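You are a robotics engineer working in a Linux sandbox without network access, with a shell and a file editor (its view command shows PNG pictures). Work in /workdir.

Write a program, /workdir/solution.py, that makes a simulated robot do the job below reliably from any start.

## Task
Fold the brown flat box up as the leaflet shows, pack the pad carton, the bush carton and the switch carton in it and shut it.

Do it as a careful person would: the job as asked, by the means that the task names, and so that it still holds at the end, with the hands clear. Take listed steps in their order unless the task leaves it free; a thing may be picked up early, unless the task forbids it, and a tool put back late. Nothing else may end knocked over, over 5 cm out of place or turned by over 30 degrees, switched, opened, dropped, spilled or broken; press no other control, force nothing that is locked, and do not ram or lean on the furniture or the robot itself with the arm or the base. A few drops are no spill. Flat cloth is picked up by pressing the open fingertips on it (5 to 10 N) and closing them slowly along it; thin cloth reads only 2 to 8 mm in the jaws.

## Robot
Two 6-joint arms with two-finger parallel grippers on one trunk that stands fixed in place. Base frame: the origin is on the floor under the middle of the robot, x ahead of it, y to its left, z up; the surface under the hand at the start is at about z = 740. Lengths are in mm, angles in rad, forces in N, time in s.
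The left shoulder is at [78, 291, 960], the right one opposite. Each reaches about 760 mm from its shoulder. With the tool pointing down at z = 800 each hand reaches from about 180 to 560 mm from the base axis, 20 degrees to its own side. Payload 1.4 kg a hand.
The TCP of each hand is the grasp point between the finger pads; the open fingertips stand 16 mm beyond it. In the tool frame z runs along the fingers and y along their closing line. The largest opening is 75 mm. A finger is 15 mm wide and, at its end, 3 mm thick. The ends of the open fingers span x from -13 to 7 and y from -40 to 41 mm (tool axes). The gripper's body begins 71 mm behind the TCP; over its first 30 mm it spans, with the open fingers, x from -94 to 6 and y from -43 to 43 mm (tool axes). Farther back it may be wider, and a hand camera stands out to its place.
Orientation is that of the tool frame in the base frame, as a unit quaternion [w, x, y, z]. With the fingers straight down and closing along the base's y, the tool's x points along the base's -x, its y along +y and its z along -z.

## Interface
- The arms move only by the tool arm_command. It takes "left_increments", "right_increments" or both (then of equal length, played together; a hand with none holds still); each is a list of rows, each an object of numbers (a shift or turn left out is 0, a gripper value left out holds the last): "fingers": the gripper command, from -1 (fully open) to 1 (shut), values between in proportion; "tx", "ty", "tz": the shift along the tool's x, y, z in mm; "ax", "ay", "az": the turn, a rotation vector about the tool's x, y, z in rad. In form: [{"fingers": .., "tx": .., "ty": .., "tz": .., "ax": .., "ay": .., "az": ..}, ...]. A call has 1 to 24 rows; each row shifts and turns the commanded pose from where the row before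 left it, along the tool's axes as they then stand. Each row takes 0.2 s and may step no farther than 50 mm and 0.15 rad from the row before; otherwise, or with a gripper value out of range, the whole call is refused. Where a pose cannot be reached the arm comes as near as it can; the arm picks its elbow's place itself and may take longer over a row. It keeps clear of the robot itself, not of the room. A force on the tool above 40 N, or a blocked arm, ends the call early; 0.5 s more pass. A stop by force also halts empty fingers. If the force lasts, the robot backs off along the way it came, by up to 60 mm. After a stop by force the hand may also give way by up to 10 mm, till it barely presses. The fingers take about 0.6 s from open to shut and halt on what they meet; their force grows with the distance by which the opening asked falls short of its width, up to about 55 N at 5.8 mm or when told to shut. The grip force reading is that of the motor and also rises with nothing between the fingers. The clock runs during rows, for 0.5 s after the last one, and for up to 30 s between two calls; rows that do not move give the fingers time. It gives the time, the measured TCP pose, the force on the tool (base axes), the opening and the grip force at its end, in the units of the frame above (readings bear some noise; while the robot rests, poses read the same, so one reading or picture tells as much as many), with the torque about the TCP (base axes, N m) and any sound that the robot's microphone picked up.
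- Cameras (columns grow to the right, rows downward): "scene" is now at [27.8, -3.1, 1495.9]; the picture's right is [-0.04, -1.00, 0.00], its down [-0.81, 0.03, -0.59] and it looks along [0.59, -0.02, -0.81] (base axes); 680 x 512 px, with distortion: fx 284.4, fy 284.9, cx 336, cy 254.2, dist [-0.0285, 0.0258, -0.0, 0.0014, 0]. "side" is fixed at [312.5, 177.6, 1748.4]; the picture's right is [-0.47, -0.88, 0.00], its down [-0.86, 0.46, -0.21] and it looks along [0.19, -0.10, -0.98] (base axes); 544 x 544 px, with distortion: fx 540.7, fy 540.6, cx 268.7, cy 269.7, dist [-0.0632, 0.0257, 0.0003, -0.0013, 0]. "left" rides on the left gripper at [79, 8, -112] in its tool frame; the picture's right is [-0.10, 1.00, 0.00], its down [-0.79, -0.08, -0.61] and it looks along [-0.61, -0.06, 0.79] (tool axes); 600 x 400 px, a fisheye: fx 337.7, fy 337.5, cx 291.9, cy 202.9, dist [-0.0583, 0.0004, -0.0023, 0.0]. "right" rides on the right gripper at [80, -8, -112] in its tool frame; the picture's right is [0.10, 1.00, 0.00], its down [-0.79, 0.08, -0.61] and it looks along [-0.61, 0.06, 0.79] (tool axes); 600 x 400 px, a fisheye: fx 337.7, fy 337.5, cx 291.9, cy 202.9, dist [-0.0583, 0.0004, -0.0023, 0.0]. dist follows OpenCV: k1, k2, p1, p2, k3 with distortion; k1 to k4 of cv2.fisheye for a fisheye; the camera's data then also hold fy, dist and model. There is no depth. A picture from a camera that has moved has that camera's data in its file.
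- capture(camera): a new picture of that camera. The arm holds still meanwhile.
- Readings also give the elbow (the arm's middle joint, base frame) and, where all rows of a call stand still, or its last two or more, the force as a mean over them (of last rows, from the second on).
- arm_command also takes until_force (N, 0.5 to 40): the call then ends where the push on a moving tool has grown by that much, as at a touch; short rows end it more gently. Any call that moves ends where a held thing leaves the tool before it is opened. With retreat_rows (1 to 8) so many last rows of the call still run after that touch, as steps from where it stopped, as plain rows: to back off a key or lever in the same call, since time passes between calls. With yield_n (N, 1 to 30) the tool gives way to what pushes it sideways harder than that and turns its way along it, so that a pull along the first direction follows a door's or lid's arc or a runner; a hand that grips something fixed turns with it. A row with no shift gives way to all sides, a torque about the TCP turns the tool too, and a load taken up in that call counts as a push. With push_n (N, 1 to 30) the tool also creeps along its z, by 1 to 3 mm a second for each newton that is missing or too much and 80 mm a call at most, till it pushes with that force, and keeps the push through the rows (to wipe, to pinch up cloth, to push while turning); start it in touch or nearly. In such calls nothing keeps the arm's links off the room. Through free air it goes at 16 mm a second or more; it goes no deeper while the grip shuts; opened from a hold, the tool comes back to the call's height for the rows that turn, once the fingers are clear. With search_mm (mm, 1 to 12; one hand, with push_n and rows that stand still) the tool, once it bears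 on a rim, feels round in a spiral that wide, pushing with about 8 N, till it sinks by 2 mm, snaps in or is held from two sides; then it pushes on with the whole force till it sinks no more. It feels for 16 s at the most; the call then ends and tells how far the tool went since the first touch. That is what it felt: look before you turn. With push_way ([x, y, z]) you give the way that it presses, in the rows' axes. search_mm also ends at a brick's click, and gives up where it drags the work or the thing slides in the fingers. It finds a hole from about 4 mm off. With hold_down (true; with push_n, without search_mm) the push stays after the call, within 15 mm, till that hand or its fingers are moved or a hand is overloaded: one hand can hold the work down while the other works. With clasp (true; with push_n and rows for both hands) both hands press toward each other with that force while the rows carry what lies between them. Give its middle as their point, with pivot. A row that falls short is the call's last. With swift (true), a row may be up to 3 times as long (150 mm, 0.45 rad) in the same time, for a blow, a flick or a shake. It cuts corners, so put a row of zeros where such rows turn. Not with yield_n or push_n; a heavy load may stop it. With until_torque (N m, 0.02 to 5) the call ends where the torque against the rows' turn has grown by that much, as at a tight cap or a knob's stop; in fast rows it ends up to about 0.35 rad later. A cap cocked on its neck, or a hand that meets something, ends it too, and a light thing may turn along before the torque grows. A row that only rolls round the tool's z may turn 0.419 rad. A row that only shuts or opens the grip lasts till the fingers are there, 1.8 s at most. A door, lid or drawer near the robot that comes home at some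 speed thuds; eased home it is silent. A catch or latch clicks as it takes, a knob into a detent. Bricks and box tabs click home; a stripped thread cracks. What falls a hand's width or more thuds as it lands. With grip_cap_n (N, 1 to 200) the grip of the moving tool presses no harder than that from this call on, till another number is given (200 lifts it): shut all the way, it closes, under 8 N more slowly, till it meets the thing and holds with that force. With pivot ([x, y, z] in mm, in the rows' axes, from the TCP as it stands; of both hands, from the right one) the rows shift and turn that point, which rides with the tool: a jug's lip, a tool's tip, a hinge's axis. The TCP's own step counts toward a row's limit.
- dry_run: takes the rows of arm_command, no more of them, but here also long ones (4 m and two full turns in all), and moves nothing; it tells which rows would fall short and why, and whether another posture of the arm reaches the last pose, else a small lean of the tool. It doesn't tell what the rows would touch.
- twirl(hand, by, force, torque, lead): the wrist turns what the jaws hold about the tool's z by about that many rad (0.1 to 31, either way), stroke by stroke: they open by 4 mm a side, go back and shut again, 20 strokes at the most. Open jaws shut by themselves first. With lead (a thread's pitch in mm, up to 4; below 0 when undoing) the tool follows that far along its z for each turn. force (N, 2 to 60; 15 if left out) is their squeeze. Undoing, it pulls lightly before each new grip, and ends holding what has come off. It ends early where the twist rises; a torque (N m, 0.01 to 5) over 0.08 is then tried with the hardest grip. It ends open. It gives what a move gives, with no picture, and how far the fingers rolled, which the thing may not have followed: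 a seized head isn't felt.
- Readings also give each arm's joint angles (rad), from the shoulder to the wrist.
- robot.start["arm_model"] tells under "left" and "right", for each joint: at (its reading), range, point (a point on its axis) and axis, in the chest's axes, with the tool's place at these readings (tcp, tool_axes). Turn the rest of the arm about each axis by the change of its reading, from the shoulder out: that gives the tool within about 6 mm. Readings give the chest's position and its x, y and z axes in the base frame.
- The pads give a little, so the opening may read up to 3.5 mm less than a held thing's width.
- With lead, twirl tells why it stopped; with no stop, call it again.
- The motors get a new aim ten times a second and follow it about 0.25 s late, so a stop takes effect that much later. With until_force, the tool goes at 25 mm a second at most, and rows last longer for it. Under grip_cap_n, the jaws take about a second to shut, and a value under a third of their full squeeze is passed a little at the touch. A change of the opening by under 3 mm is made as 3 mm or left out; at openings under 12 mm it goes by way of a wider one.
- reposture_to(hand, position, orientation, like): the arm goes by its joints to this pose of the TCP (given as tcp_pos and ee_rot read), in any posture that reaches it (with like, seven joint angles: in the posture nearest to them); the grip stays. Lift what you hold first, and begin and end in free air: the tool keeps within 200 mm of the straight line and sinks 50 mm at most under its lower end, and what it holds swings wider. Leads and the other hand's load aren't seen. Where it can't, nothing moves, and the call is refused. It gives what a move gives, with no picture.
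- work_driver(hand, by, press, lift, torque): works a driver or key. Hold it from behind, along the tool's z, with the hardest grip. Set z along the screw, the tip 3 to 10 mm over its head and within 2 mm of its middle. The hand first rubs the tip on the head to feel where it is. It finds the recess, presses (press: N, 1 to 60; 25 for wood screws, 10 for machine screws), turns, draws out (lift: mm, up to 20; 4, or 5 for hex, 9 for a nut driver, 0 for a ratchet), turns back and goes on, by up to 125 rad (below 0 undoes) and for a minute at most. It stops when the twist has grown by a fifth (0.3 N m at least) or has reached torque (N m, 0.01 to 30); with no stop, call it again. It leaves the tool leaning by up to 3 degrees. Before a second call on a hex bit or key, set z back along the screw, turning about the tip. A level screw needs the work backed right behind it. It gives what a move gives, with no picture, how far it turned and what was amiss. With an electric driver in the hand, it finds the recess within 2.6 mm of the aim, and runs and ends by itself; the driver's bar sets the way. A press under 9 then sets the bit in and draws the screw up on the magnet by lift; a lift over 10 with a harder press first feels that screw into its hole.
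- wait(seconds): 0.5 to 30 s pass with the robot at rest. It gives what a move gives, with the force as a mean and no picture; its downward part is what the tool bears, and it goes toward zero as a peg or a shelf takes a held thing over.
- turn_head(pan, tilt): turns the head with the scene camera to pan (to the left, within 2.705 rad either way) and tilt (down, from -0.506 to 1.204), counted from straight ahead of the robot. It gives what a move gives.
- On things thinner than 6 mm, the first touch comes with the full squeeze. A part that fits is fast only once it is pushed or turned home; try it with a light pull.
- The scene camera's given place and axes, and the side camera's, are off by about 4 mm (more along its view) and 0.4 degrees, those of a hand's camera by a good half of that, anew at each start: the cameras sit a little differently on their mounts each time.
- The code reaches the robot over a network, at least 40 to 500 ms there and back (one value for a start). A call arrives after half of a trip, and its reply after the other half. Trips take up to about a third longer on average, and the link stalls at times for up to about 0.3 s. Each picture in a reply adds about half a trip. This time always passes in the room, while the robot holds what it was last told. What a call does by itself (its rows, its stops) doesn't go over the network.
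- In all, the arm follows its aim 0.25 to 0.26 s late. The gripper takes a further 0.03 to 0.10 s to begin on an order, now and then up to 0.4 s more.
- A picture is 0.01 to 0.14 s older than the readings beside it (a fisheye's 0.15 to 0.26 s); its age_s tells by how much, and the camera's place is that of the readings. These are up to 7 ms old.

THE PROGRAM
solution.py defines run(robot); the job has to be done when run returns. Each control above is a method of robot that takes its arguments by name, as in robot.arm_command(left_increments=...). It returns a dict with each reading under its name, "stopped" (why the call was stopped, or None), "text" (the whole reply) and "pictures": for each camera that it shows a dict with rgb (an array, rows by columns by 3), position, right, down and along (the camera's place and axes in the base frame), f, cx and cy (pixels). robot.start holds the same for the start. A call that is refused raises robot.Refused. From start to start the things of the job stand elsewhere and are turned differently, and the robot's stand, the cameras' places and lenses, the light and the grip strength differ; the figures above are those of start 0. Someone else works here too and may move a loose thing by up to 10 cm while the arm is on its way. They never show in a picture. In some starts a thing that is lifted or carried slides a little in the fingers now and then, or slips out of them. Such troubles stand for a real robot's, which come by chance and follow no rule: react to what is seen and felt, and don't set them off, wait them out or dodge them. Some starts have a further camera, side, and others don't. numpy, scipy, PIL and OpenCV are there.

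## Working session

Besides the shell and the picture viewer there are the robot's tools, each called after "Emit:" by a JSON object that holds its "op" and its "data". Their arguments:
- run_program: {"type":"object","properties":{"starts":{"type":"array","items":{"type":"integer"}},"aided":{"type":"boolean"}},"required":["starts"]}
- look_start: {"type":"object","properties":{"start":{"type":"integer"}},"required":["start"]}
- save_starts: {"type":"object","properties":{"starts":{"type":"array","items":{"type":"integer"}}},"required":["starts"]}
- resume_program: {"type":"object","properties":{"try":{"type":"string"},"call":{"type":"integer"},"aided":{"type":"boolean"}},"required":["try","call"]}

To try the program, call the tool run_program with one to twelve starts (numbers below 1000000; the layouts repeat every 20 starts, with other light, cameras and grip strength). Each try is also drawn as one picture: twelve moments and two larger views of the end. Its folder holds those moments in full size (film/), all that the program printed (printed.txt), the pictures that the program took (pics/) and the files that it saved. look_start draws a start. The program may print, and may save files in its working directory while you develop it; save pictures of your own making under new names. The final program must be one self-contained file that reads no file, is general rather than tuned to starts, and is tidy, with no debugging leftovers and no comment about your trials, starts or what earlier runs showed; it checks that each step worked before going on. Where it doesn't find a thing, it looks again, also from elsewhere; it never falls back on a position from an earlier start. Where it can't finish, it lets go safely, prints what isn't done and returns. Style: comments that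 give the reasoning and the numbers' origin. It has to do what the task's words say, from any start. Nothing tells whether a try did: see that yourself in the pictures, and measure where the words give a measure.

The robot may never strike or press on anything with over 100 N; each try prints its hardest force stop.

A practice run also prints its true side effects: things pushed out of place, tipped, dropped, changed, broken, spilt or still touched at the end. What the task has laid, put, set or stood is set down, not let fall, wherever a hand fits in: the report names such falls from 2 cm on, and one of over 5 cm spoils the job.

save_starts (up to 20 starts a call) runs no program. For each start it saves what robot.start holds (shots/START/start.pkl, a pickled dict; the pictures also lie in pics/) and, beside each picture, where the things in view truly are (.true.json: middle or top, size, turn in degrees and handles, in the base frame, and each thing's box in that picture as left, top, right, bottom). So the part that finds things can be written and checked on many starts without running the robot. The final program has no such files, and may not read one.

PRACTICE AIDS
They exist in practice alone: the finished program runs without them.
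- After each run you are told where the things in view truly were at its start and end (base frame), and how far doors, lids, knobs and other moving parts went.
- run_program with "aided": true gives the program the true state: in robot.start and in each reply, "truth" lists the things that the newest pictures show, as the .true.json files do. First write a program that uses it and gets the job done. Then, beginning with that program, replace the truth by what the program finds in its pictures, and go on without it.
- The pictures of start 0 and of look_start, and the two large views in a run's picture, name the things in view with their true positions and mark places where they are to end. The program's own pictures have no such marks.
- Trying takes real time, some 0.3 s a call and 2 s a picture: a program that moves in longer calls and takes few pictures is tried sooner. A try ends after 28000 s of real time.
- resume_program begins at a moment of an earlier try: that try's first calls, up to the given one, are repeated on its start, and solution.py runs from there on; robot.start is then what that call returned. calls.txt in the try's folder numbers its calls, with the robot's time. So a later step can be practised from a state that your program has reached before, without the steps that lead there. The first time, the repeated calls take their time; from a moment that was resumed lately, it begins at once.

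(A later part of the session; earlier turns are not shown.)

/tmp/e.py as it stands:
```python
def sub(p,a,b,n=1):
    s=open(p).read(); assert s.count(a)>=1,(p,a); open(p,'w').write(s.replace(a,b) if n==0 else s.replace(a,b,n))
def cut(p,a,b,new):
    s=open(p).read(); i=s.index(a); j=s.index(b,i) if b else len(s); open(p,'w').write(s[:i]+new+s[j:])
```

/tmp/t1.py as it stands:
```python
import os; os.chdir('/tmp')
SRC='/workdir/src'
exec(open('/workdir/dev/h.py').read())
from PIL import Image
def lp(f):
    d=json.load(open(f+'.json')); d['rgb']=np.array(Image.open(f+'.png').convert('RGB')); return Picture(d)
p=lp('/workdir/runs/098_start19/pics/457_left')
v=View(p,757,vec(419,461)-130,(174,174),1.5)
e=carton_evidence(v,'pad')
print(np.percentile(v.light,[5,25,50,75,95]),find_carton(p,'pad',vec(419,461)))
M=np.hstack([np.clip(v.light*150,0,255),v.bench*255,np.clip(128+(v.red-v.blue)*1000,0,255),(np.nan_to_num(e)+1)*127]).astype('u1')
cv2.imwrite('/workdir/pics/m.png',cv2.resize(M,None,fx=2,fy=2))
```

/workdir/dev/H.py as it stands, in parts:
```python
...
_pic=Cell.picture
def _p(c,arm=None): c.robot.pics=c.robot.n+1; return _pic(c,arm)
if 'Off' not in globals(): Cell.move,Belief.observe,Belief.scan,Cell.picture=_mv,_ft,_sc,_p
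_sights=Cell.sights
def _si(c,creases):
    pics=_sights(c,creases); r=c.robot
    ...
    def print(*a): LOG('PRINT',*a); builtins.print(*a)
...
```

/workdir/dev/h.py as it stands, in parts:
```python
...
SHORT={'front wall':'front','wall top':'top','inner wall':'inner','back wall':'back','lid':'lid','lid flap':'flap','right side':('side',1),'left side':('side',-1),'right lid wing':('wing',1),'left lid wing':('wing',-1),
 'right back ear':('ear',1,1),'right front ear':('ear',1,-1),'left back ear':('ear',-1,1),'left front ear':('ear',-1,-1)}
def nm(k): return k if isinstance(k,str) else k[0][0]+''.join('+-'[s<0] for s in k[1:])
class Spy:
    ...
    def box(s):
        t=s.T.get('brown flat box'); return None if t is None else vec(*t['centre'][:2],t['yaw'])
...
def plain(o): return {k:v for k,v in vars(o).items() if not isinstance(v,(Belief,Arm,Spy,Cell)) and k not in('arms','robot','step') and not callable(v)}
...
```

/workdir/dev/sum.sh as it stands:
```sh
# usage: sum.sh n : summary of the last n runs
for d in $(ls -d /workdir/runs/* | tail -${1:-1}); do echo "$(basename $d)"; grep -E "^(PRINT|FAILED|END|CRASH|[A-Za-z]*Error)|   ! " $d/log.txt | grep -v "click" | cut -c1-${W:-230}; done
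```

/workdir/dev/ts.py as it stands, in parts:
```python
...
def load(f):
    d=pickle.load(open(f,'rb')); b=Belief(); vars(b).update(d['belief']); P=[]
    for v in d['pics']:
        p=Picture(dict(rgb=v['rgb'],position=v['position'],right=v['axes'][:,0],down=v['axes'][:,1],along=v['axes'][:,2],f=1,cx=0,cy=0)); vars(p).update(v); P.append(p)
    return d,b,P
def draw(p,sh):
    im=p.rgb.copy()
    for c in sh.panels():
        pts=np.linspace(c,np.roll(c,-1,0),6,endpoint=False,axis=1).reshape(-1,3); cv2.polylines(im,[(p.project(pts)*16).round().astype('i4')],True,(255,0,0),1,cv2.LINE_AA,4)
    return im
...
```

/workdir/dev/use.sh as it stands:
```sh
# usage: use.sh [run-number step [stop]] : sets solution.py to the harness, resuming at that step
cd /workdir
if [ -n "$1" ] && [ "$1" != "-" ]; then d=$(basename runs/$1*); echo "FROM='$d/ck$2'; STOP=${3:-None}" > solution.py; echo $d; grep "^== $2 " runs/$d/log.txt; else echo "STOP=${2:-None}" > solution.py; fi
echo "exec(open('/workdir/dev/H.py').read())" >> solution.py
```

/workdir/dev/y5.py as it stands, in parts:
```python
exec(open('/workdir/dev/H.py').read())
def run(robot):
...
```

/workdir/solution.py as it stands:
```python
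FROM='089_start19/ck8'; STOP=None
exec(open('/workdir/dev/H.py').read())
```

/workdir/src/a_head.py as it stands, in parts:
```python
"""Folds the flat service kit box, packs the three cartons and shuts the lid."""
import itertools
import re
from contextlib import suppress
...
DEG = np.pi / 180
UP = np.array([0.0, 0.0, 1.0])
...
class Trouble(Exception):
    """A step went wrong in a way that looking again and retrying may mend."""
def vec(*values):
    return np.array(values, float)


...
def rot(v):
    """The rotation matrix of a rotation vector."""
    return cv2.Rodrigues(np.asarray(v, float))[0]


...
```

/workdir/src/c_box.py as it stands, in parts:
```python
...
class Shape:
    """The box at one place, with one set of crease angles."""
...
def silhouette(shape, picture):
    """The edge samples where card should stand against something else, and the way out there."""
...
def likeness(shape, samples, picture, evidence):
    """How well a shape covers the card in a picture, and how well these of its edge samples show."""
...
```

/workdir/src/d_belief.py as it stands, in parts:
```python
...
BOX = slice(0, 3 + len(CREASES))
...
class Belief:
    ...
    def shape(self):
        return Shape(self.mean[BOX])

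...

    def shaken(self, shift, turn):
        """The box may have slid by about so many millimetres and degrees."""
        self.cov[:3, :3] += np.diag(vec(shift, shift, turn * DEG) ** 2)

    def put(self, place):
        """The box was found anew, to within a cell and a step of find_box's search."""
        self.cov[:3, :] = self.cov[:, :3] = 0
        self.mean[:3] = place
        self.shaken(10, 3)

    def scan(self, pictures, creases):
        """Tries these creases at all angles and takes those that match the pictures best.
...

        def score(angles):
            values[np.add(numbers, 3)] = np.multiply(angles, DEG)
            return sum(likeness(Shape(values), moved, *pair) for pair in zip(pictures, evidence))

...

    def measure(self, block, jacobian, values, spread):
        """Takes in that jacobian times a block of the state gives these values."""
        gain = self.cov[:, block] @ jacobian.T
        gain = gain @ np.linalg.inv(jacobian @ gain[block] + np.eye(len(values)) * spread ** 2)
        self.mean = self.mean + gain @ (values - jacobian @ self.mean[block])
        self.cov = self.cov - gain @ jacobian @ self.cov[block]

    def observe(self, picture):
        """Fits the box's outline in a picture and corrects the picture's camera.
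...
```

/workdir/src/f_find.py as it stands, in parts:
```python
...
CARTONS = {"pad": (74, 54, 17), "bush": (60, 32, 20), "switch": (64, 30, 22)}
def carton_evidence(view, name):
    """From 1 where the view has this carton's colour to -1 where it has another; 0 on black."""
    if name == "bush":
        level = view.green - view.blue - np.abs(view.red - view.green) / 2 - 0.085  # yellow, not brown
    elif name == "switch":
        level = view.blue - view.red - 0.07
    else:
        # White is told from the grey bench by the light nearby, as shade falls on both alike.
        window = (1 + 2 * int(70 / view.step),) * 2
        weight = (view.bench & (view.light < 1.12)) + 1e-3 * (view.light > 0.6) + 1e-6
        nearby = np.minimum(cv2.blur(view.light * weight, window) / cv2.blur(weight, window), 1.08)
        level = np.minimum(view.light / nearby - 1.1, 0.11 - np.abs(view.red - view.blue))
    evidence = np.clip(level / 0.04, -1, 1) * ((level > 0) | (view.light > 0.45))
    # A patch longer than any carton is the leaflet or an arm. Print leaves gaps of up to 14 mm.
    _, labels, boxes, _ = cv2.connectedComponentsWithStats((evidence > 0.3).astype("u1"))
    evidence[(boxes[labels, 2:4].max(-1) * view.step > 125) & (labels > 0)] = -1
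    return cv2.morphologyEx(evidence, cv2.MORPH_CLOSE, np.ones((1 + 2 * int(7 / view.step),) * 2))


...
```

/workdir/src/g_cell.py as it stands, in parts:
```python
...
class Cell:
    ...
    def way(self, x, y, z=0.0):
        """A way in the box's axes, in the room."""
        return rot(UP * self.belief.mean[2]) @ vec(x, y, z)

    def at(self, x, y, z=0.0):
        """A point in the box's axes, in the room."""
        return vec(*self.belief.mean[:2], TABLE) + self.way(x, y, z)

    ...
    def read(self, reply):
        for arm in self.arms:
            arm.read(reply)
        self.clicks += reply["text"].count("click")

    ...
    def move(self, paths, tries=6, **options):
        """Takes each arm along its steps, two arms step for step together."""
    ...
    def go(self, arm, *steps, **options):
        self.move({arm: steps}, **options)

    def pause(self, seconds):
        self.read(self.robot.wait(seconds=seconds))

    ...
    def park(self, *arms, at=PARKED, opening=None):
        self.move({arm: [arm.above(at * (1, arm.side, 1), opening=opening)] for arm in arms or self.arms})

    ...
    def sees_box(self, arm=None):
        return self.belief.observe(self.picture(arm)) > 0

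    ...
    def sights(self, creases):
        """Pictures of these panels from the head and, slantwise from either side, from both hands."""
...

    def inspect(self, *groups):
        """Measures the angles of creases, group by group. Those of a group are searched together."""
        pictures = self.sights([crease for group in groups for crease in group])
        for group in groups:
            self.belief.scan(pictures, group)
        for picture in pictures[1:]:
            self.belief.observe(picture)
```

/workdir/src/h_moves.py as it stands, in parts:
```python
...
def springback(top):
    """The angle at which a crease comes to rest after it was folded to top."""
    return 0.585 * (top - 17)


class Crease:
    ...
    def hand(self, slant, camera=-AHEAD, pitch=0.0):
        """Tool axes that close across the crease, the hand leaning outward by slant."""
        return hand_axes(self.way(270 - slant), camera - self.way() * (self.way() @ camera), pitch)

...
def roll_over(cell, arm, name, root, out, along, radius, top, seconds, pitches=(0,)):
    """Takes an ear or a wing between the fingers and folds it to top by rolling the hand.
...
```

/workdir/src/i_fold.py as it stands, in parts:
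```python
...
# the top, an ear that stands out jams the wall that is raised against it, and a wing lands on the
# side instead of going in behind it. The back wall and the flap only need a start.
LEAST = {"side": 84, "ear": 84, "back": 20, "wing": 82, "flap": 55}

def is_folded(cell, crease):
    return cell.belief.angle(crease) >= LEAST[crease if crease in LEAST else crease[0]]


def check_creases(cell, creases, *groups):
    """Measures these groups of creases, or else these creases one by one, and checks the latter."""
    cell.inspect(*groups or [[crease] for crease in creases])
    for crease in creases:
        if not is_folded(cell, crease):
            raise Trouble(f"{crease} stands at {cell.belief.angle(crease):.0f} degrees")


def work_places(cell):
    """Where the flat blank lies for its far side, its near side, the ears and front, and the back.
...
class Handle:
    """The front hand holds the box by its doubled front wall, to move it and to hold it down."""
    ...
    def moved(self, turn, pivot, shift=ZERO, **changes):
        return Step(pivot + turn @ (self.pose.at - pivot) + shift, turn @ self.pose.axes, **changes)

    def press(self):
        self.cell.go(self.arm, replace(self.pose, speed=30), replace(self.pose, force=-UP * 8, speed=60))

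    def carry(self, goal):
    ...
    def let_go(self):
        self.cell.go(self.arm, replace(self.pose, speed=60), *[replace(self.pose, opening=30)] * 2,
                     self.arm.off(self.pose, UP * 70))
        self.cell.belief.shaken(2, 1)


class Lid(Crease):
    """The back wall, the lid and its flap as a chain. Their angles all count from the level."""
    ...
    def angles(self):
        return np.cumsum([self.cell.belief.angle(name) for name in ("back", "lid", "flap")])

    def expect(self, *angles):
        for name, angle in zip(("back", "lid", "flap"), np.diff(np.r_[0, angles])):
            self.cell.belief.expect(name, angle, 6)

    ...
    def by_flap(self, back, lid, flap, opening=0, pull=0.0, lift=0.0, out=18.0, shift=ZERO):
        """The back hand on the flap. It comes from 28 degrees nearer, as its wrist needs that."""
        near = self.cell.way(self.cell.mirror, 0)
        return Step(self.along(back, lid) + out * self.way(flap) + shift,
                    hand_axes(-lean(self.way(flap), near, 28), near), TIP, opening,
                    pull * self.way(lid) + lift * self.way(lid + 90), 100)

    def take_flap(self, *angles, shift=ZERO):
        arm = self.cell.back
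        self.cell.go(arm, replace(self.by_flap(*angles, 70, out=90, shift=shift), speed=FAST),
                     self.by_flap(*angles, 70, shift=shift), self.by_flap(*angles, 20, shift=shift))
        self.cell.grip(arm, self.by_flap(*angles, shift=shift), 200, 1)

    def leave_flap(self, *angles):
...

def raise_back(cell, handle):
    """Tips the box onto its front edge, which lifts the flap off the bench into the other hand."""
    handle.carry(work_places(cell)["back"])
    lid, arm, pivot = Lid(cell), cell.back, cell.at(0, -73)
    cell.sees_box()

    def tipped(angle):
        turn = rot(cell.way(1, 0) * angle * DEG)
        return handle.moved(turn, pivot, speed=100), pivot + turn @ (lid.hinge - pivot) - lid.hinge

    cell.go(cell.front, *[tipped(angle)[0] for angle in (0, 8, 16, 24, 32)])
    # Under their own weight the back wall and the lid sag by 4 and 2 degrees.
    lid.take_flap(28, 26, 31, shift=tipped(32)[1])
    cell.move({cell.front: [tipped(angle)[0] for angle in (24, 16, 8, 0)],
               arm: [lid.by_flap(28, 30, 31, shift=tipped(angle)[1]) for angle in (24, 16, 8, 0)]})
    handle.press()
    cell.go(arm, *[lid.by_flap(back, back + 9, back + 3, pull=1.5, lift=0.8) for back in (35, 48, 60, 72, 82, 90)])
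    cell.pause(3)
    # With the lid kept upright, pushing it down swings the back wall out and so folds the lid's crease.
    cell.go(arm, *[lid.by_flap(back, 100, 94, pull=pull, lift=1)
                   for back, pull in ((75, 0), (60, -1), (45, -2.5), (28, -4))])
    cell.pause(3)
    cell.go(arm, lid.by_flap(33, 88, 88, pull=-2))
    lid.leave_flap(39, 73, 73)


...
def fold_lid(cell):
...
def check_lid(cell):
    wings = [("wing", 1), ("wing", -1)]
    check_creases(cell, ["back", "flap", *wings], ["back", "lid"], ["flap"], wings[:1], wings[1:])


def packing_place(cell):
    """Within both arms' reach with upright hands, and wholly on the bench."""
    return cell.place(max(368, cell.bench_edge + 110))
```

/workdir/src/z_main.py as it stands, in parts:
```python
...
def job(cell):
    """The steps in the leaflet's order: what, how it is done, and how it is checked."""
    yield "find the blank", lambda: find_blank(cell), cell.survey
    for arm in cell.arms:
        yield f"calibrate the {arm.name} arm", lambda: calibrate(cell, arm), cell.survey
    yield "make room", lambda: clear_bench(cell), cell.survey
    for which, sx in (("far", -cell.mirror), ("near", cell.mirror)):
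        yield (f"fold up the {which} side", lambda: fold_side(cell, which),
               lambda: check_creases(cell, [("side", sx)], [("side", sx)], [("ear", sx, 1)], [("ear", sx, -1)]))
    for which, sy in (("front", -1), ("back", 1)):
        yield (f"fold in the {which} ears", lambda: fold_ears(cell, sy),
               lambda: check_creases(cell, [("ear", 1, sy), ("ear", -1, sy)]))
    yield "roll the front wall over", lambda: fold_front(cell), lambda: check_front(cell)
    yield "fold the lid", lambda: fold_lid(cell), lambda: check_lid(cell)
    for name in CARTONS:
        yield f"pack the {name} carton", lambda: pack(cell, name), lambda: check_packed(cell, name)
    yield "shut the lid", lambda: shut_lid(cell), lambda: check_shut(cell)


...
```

View /workdir/pics/m.png

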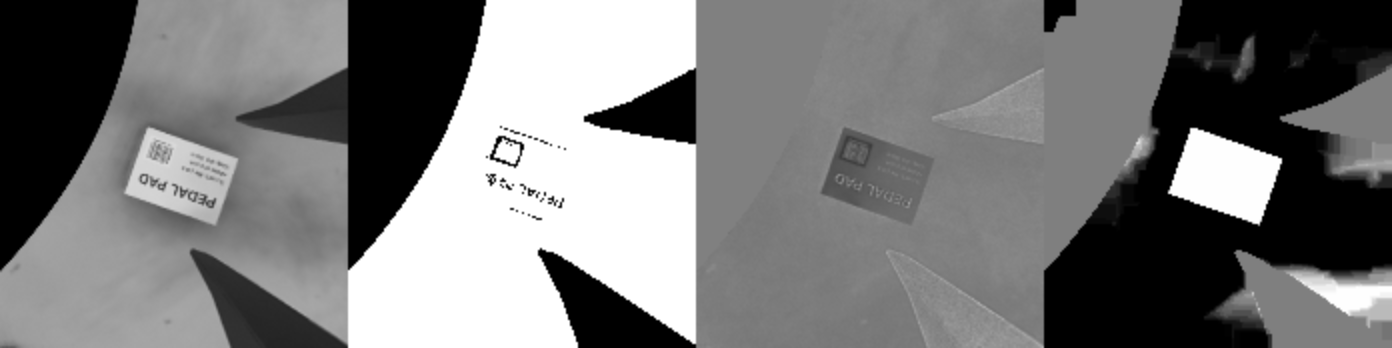

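```bash
cd /workdir; python3 - <<'E'
exec(open('/tmp/e.py').read())
sub('src/f_find.py',"nearby = np.minimum(cv2.blur(view.light * weight, window) / cv2.blur(weight, window), 1.08)","nearby = np.clip(cv2.blur(view.light * weight, window) / cv2.blur(weight, window), 0.5, 1.08)")
sub('dev/H.py',"def _p(c,arm=None): c.robot.pics=c.robot.n+1; return _pic(c,arm)","""def _p(c,arm=None):
    r=c.robot; r.pics=r.n+1; p=_pic(c,arm); d={k:v for k,v in vars(p).items() if k not in('light','brown','hidden','rgb')}
    pickle.dump(dict(pic=d,png=cv2.imencode('.png',p.rgb[...,::-1])[1],belief=plain(c.belief),angles={k:r.T['brown flat box '+n].get('now',0) for n,k in SHORT.items() if 'brown flat box '+n in r.T},box=r.box(),index=c.index,T={n:r.T.get(n+' carton') for n in CARTONS}),open('p%03d.pkl'%r.n,'wb'))
    return p""")
E
python3 /tmp/t1.py
cat > /tmp/t2.py <<'E'
import os,sys; os.chdir('/tmp')
exec(open('/workdir/dev/ts.py').read())
d,b,P=load('/workdir/runs/098_start19/sight363.pkl')
print(d['angles'],d['box'],b.mean[:3])
def truth(d,b,box=True):
    v=b.mean[BOX].copy()
    for k,a in d['angles'].items(): v[3+CREASES.index(k)]=a*DEG
    if box: v[:2]=d['box'][:2]; v[2]=d['box'][2]*DEG
    return v
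sh=Shape(truth(d,b,False)); v=truth(d,b,False); v[3+CREASES.index('back')]=58*DEG; v[3+CREASES.index('lid')]=-4*DEG
def crop(p,im):
    if im.shape[0]==512: im=cv2.resize(im[190:390,190:490],None,fx=2,fy=2,interpolation=cv2.INTER_CUBIC)
    return im
M=np.vstack([np.hstack([crop(p,draw(p,s)) for p in P]) for s in (sh,Shape(v))])
cv2.imwrite('/workdir/pics/m.png',M[...,::-1])
E
python3 /tmp/t2.py
```

```text
[0.  0.3 0.9 1.  1.1] [419.2 465.8   1.2]
{'front': 89.5, 'top': 83.7, 'inner': 95.5, 'back': 39.2, 'lid': 21.4, 'flap': -7.9, ('side', 1): 90.2, ('side', -1): 89.0, ('wing', 1): 91.7, ('wing', -1): 0.3, ('ear', 1, 1): 89.8, ('ear', 1, -1): 89.6, ('ear', -1, 1): 91.0, ('ear', -1, -1): 89.6} [379. 100. 147.] [372.9  97.3   2.6]
```

View /workdir/pics/m.png

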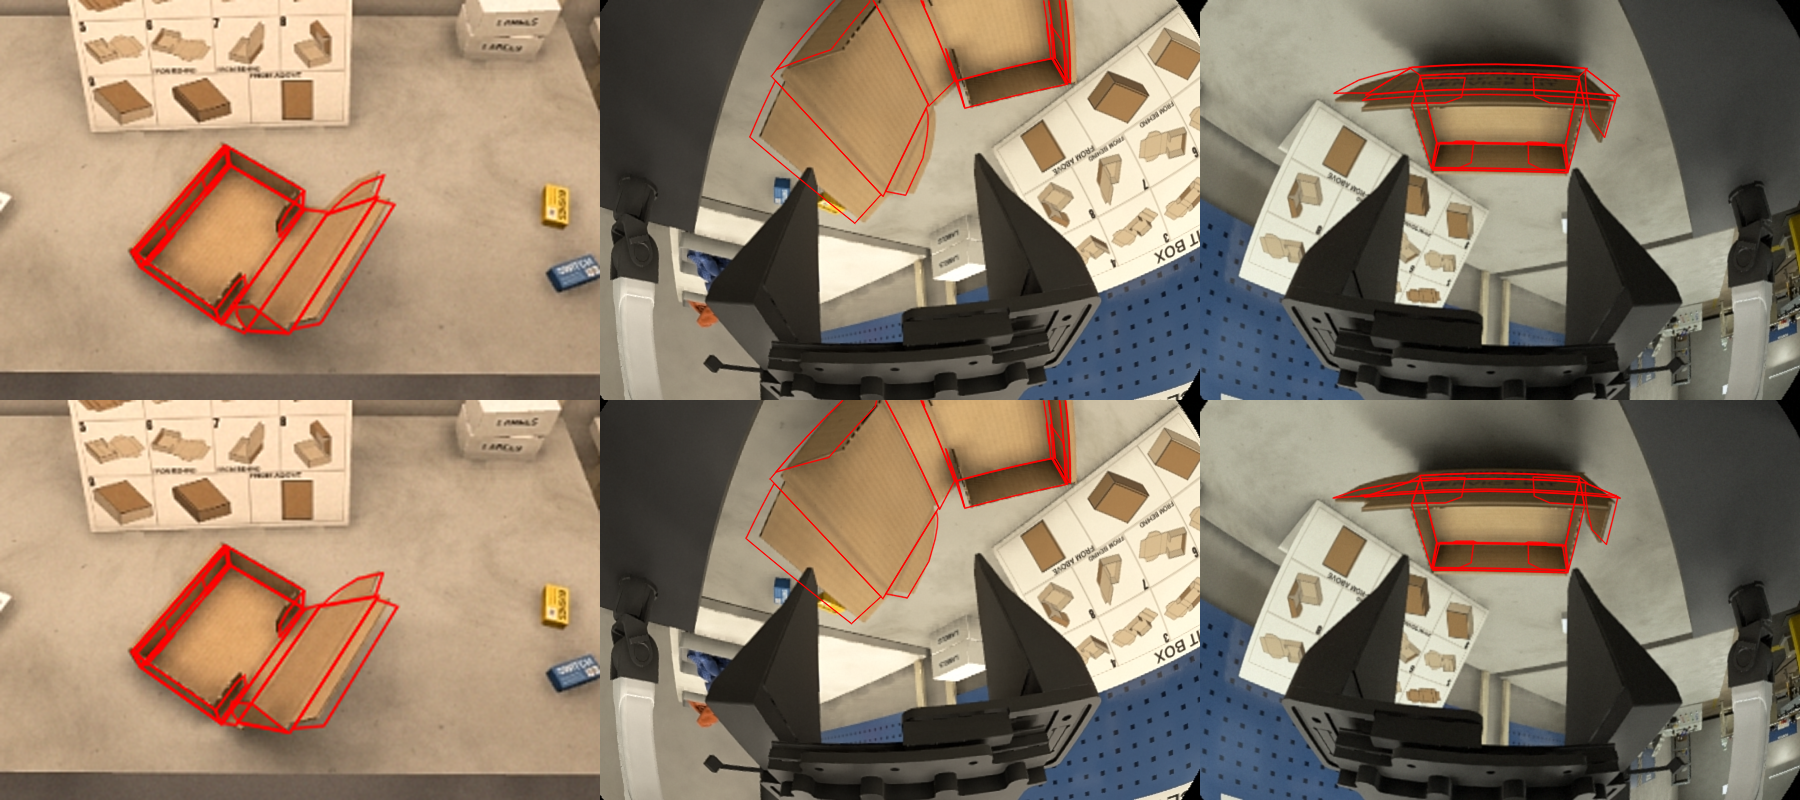

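```bash
cd /workdir; cat > /tmp/t2.py <<'E'
import os,sys; os.chdir('/tmp')
exec(open('/workdir/dev/ts.py').read())
d,b,P=load('/workdir/runs/098_start19/sight363.pkl')
for k,a in d['angles'].items(): b.expect(k,a,.3)
print(b.mean[HEAD]*(1,1,1,57,57,57))
b.shaken(10,3)
for i in (0,1,2,0,1,2):
    print(b.observe(P[i]),b.mean[:2]-d['box'][:2],b.mean[2]/DEG-d['box'][2],b.mean[HEAD]*(1,1,1,57,57,57))
def crop(p,im):
    if im.shape[0]==512: im=cv2.resize(im[240:373,230:430],None,fx=3,fy=3,interpolation=cv2.INTER_CUBIC); im=np.pad(im,((0,1),(0,0),(0,0)))
    return im
def dr(p,sh):
    im=p.rgb.copy(); s=1;o=(0,0)
    if im.shape[0]==512: s=4;o=(240,250); im=cv2.resize(im[250:375,240:410],None,fx=4,fy=4,interpolation=cv2.INTER_CUBIC)
    else: s=2;o=(110,0); im=cv2.resize(im[0:250,110:490],None,fx=2,fy=2,interpolation=cv2.INTER_CUBIC)
    for u in silhouette(sh,p)[2]: cv2.circle(im,tuple(((u-o+.5)*s-.5).round().astype(int).tolist()),1,(255,0,0),-1)
    return im
M=np.hstack([dr(p,b.shape()) for p in P])
cv2.imwrite('/workdir/pics/m.png',M[...,::-1])
E
python3 /tmp/t2.py
```

```text
[-0.3  0.8 -8.2 -0.   0.  -0.2]
199 [-0.2  2.5] 1.0046238465955923 [-0.1  0.5 -8.4 -0.1 -0.  -0.1]
116 [0.2 2.3] 0.7281288011596985 [-0.1  0.6 -8.4 -0.  -0.  -0.1]
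0 [0.2 2.3] 0.7281288011596985 [-0.1  0.6 -8.4 -0.  -0.  -0.1]
181 [-0.1  2.4] 0.7855029658495027 [-0.1  0.3 -8.6 -0.1 -0.  -0.1]
122 [0.3 2.4] 0.7294291615839654 [ 0.   0.4 -8.6 -0.  -0.  -0.1]
121 [0.8 3.7] 0.7581809482838366 [-0.   0.5 -8.5 -0.  -0.  -0.1]
```

View /workdir/pics/m.png

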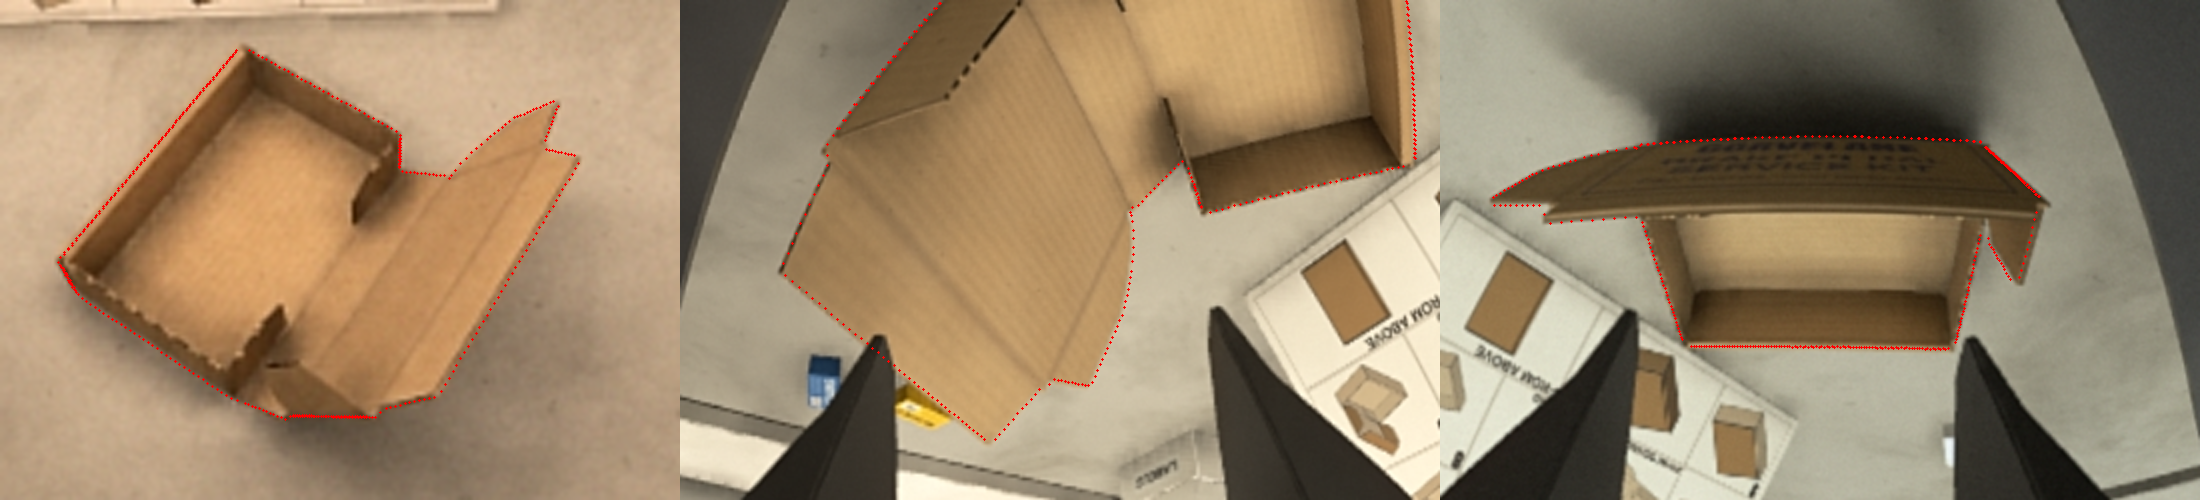

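```bash
cd /workdir; cat > /tmp/p.py <<'E'
exec(open('/tmp/e.py').read())
B='src/d_belief.py'
cut(B,'    def shaken(self, shift, turn):','    def put(self','''    def shaken(self, shift, turn):
        """The box may have slid by so many mm and degrees, and its raised panels have bent as far."""
        raised = MOVED_BY[1:] @ (np.abs(self.mean[BOX][3:]) > 5 * DEG)
        self.cov[BOX, BOX] += np.diag(np.r_[shift, shift, turn * DEG, raised * turn * DEG] ** 2)

''')
cut(B,'        def score(angles):','    def measure(self','''        @functools.cache
        def score(angles):
            values[np.add(numbers, 3)] = np.multiply(angles, DEG)
            return sum(likeness(Shape(values), moved, *pair) for pair in zip(pictures, evidence))

        # Only the ears bend far backward.
        coarse = [range(-56 if crease[0] == "ear" else -8, 113, 8) for crease in creases]
        best = max(itertools.product(*coarse), key=score)
        for stride in (8, 4, 4, 4, 2, 2, 2):
            best = max(itertools.product(*[(angle, angle - stride, angle + stride) for angle in best]), key=score)
        for crease, angle in zip(creases, best):
            self.expect(crease, angle, 2.5 * len(creases))

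''')
sub(B,"for stride in (8, 4, 4, 4, 2, 2, 2):","for stride in (4, 4, 4, 2, 2, 2):")
sub('src/a_head.py','import itertools\n','import functools\nimport itertools\n')
G='src/g_cell.py'
cut(G,'    def inspect(self',None,'''    def inspect(self, *groups):
        """Measures the angles of creases, group by group. Those of a group are searched together."""
        creases = [crease for group in groups for crease in group]
        for crease in creases:
            self.belief.expect(crease, self.belief.angle(crease), 8)
        pictures = self.sights(creases)
        for group in groups:
            self.belief.scan(pictures, group)
        self.belief.shaken(3, 1)
        for picture in pictures:
            self.belief.observe(picture)


''')
F='src/i_fold.py'
sub(F,'"back": 20, "wing"','"wing"')
sub(F,'The back wall and the flap only need a start.','The flap only needs a start.')
cut(F,'def raise_back(cell, handle):','    cell.go(arm, *[lid.by_flap(back, back + 9','''def is_raised(cell):
    """From 50 degrees on, a hand can get at the lid's wings."""
    return Lid(cell).angles()[1] > 50


def tip_up_flap(cell, handle, lid):
    """Tips the box onto its front edge, which lifts the flap off the bench into the other hand."""
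    pivot = cell.at(0, -73)

    def tipped(angle):
        turn = rot(cell.way(1, 0) * angle * DEG)
        return handle.moved(turn, pivot, speed=100), pivot + turn @ (lid.hinge - pivot) - lid.hinge

    cell.go(cell.front, *[tipped(angle)[0] for angle in (0, 8, 16, 24, 32)])
    # Under their own weight the back wall and the lid sag by 4 and 2 degrees.
    lid.take_flap(28, 26, 31, shift=tipped(32)[1])
    cell.move({cell.front: [tipped(angle)[0] for angle in (24, 16, 8, 0)],
               cell.back: [lid.by_flap(28, 30, 31, shift=tipped(angle)[1]) for angle in (24, 16, 8, 0)]})
    handle.press()


def raise_back(cell):
    if is_raised(cell):
        return
    handle, lid, arm = Handle(cell), Lid(cell), cell.back
    handle.carry(work_places(cell)["back"])
    cell.sees_box()
    if lid.angles()[1] < 20:
        tip_up_flap(cell, handle, lid)
    else:
        lid.take_flap(*lid.angles())
''')
cut(F,'    lid.leave_flap(39, 73, 73)','def packing_place','''    lid.leave_flap(42, 68, 70)
    handle.let_go()


def check_back(cell):
    cell.inspect(["back", "lid"], ["flap"])
    if not is_raised(cell):
        raise Trouble("the lid has not stayed up")


def fold_wings(cell):
    """The box is turned so that the back hand reaches each wing along its crease."""
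    handle = Handle(cell)
    for sx, place in ((cell.mirror, cell.place(388, 98, -21)), (-cell.mirror, cell.place(380, 100, -33))):
        if not is_folded(cell, ("wing", sx)):
            handle.carry(place)
            roll_over(cell, cell.back, ("wing", sx), (97 * sx, 224), (sx, 0), (0, 1), 31, 168, 10)
            cell.belief.expect("flap", -6, 6)  # the rolling fingers brush it backward
    cell.park(cell.back)
    handle.carry(packing_place(cell))
    handle.let_go()


def fold_flap(cell):
    """The lid is lowered while the hand rolls the flap over, as the wrist cannot follow it otherwise."""
    handle, lid, arm = Handle(cell), Lid(cell), cell.back
    if not is_folded(cell, "flap"):
        handle.carry(cell.place(395, 0, 18))
        cell.sees_box()
        start, top = lid.angles(), vec(20, 32, 160)
        lid.take_flap(*start)
        cell.go(arm, *[lid.by_flap(*start + (top - start) * share, lift=-1.2 * share)
                       for share in np.arange(1, 9) / 8])
        cell.pause(5)
        rest = vec(23, 44, 44 + springback(top[2] - top[1]) + 2)
        cell.go(arm, *[lid.by_flap(*angles) for angles in np.linspace(top, rest, 5)[1:]])
        lid.leave_flap(*rest)
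    handle.carry(packing_place(cell))
    handle.let_go()


''')
sub(F,"self.arm.off(self.pose, UP * 70))\n        self.cell.belief.shaken(2, 1)","self.arm.off(self.pose, UP * 70))\n        self.cell.belief.shaken(2, 1)")
Z='src/z_main.py'
sub(Z,'''    yield "fold the lid", lambda: fold_lid(cell), lambda: check_lid(cell)
''','''    yield "fold up the back", lambda: raise_back(cell), lambda: check_back(cell)
    yield "fold in the wings", lambda: fold_wings(cell), lambda: check_creases(cell, [("wing", 1), ("wing", -1)])
    yield "fold in the flap", lambda: fold_flap(cell), lambda: check_creases(cell, ["flap"])
''')
E
python3 /tmp/p.py; tail -5 src/g_cell.py; cat > /tmp/t3.py <<'E'
import os,sys; os.chdir('/tmp')
exec(open('/workdir/dev/ts.py').read())
for f in ('363','405'):
    d,b,P=load('/workdir/runs/098_start19/sight%s.pkl'%f)
    G=[['back','lid'],['flap'],[('wing',1)],[('wing',-1)]]; K=sum(G,[])
    def say(t): print(t,' '.join('%s %.0f/%.0f'%(nm(k),b.angle(k),d['angles'][k]) for k in K),b.mean[:2]-d['box'][:2])
    say('prior')
    for k in K: b.expect(k,b.angle(k),8)
    b.shaken(6,2); print(b.observe(P[0])); say('survey'); t0=time.time()
    for g in G: b.scan(P,g)
    say('scan %.0fs'%(time.time()-t0)); b.shaken(3,1); print([b.observe(p) for p in P]); say('fit')
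E
python3 /tmp/t3.py
```

```text
        self.belief.shaken(3, 1)
        for picture in pictures:
            self.belief.observe(picture)


prior back 42/39 lid 25/21 flap 1/-8 w+ 90/92 w- -0/0 [-6.1 -2.7]
242
survey back 42/39 lid 19/21 flap -4/-8 w+ 91/92 w- 2/0 [-2.5 -0.5]
scan 10s back 46/39 lid 12/21 flap -4/-8 w+ 92/92 w- -2/0 [-2.5 -0.5]
[254, 130, 141]
fit back 42/39 lid 17/21 flap -6/-8 w+ 90/92 w- -1/0 [0.2 3.1]
prior back 49/21 lid -18/19 flap 72/63 w+ 100/92 w- 98/93 [0.6 3.3]
182
survey back 49/21 lid -15/19 flap 75/63 w+ 100/92 w- 104/93 [ 1.  -1.8]
scan 7s back 30/21 lid 10/19 flap 70/63 w+ 92/92 w- 94/93 [ 1.  -1.8]
[218, 78, 140]
fit back 26/21 lid 14/19 flap 70/63 w+ 92/92 w- 96/93 [0.5 1.7]
```

```bash
cd /workdir; sh dev/use.sh 098_start19 9
```

```text
098_start19
== 9 fold the lid call 316 t 615.6 real 158
```

Emit:
{"op": "resume_program", "data": {"try": "098_start19", "call": 316, "aided": true}}

```text
start 19: the program ran to its end; ended at 1159 s after 274 calls; force stops 0; side effects: none; picture: runs/099_start19/film.png
truly, at the start (base frame, mm): brown flat box middle [362.0, 166.0, 741.0], turned 152.0 degrees; pad carton middle [419.0, 461.0, 748.0], turned -111.0 degrees; brown flat box inside top [361.0, 165.0, 743.0], turned 152.0 degrees; bush carton middle [380.0, -187.0, 750.0], turned 165.0 degrees; switch carton middle [464.0, -70.0, 751.0], turned -70.0 degrees; brown flat box lid middle [273.0, -1.0, 741.0], turned to -0.0 degrees (shut 90.0, open 0.0); brown flat box lid flap middle [232.0, -78.0, 741.0], turned to 0.0 degrees (shut 90.0, open 0.0); brown flat box left lid wing middle [374.0, -58.0, 741.0], turned to 0.0 degrees (shut 90.0, open 0.0); brown flat box back wall middle [316.0, 80.0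, 741.0], turned to -0.0 degrees (shut 90.0, open 0.0); brown flat box right lid wing middle [169.0, 51.0, 741.0], turned to 0.0 degrees (shut 90.0, open 0.0); brown flat box left back ear middle [429.0, 21.0, 741.0], turned to 0.0 degrees (shut 90.0, open 0.0); brown flat box front wall middle [408.0, 252.0, 741.0], turned to -0.0 degrees (shut 90.0, open 0.0); brown flat box right side middle [250.0, 226.0, 741.0], turned to 0.0 degrees (shut 90.0, open 0.0); brown flat box right back ear middle [204.0, 140.0, 741.0], turned to 0.0 degrees (shut 90.0, open 0.0); brown flat box right front ear middle [296.0, 312.0, 741.0], turned to -0.0 degrees (shut 90.0, open 0.0); brown flat box wall top middle [421.0, 277.0, 741.0], turned to -0.0 degrees (shut 90.0, open 0.0)
truly, at the end (base frame, mm): brown flat box middle [370.0, -2.0, 741.0], turned -180.0 degrees; pad carton middle [367.0, -4.0, 751.0], turned 90.0 degrees; brown flat box inside top [370.0, -3.0, 743.0], turned -180.0 degrees; bush carton middle [434.0, -4.0, 753.0], turned -89.0 degrees; switch carton middle [317.0, -390.0, 751.0], turned -72.0 degrees; brown flat box lid flap middle [371.0, -212.0, 871.0], turned to 69.9 degrees (shut 90.0, open 0.0); brown flat box right lid wing middle [274.0, -159.0, 825.0], turned to 91.0 degrees (shut 90.0, open 0.0); brown flat box lid middle [371.0, -169.0, 808.0], turned to 14.1 degrees (shut 90.0, open 0.0); brown flat box left lid wing middle [467.0, -159.0, 825.0], turned to 92.1 degrees (shut 90.0, open 0.0); brown flat box back wall middle [371.0, -96.0, 753.0], turned to 26.9 degrees (shut 90.0, open 0.0); brown flat box wall top middle [370.0, 67.0, 793.0], turned to 82.3 degrees (shut 90.0, open 0.0); brown flat box right front ear middle [298.0, 66.0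, 767.0], turned to 89.6 degrees (shut 90.0, open 0.0); brown flat box right back ear middle [298.0, -70.0, 767.0], turned to 89.8 degrees (shut 90.0, open 0.0); brown flat box front wall middle [370.0, 70.0, 767.0], turned to 89.5 degrees (shut 90.0, open 0.0); brown flat box inner wall middle [370.0, 63.0, 768.0], turned to 96.8 degrees (shut 90.0, open 0.0); brown flat box left front ear middle [443.0, 67.0, 768.0], turned to 89.6 degrees (shut 90.0, open 0.0)
truly, parts that move: brown flat box lid turns from 90 (shut) to 0 (open) degrees: -0 at the start, -1.9 to 55.6 on the way, 14.1 at the end; brown flat box lid flap turns from 90 (shut) to 0 (open) degrees: 0 at the start, -20.8 to 125.2 on the way, 69.9 at the end; brown flat box left lid wing turns from 90 (shut) to 0 (open) degrees: 0 at the start, -5.3 to 157 on the way, 92.1 at the end; brown flat box back wall turns from 90 (shut) to 0 (open) degrees: -0 at the start, -1.1 to 89.6 on the way, 26.9 at the end; brown flat box right lid wing turns from 90 (shut) to 0 (open) degrees: 0 at the start, -1.2 to 157.6 on the way, 91 at the end; brown flat box left back ear turns from 90 (shut) to 0 (open) degrees: 0 at the start, 0 to 91.4 on the way, 90.8 at the end; brown flat box front wall turns from 90 (shut) to 0 (open) degrees: -0 at the start, -0.6 to 90.6 on the way, 89.5 at the end; brown flat box right side turns from 90 (shut) to 0 (open) degrees: 0 at the start, 0 to 90.6 on the way, 90.1 at the end
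fold up the back: out of reach
fold up the back: the lid has not stayed up
pack the bush carton: the bush carton slipped out of the fingers
pack the bush carton: the bush carton is not in view
pack the bush carton: the bush carton is not in view
pack the bush carton: the bush carton is not in view
pack the bush carton: the bush carton is not in view
pack the bush carton: the bush carton is not in view
pack the bush carton: the bush carton is not in view
pack the bush carton: the bush carton is not in view
```

```bash
cd /workdir; sh dev/sum.sh 1; grep "^==" $(ls -d runs/* | tail -1)/log.txt
```

```text
099_start19
   ! 317 left hand out of reach, approached as far as the arm can: row 4 (row 4: joint 4 at its end (1 is at the shoulder); short by 11.0 mm and 0.017 rad)
PRINT fold up the back: out of reach
PRINT fold up the back: the lid has not stayed up
PRINT pack the bush carton: the bush carton slipped out of the fingers
PRINT pack the bush carton: the bush carton is not in view
PRINT pack the bush carton: the bush carton is not in view
PRINT pack the bush carton: the bush carton is not in view
PRINT pack the bush carton: the bush carton is not in view
PRINT pack the bush carton: the bush carton is not in view
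PRINT pack the bush carton: the bush carton is not in view
PRINT pack the bush carton: the bush carton is not in view
FAILED pack the bush carton
END #590 box [370, -2, 741] -180.0 t0 front=90 top=82 inner=97 back=27 lid=14 flap=70 w+=91 w-=92 e++=90 e+-=90 e--=90  pad[367, -4, 751, 90, 0] bush[434, -4, 753, -89, 0] switch[317, -390, 751, -72, 0] t 1158.8 real 806
== 9 fold up the back call 316 t 0 real 0
== 10 fold in the wings call 362 t 721.1 real 171
== 11 fold in the flap call 401 t 848.0 real 387
== 12 pack the pad carton call 427 t 910.8 real 494
== 13 pack the bush carton call 439 t 938.9 real 531
```

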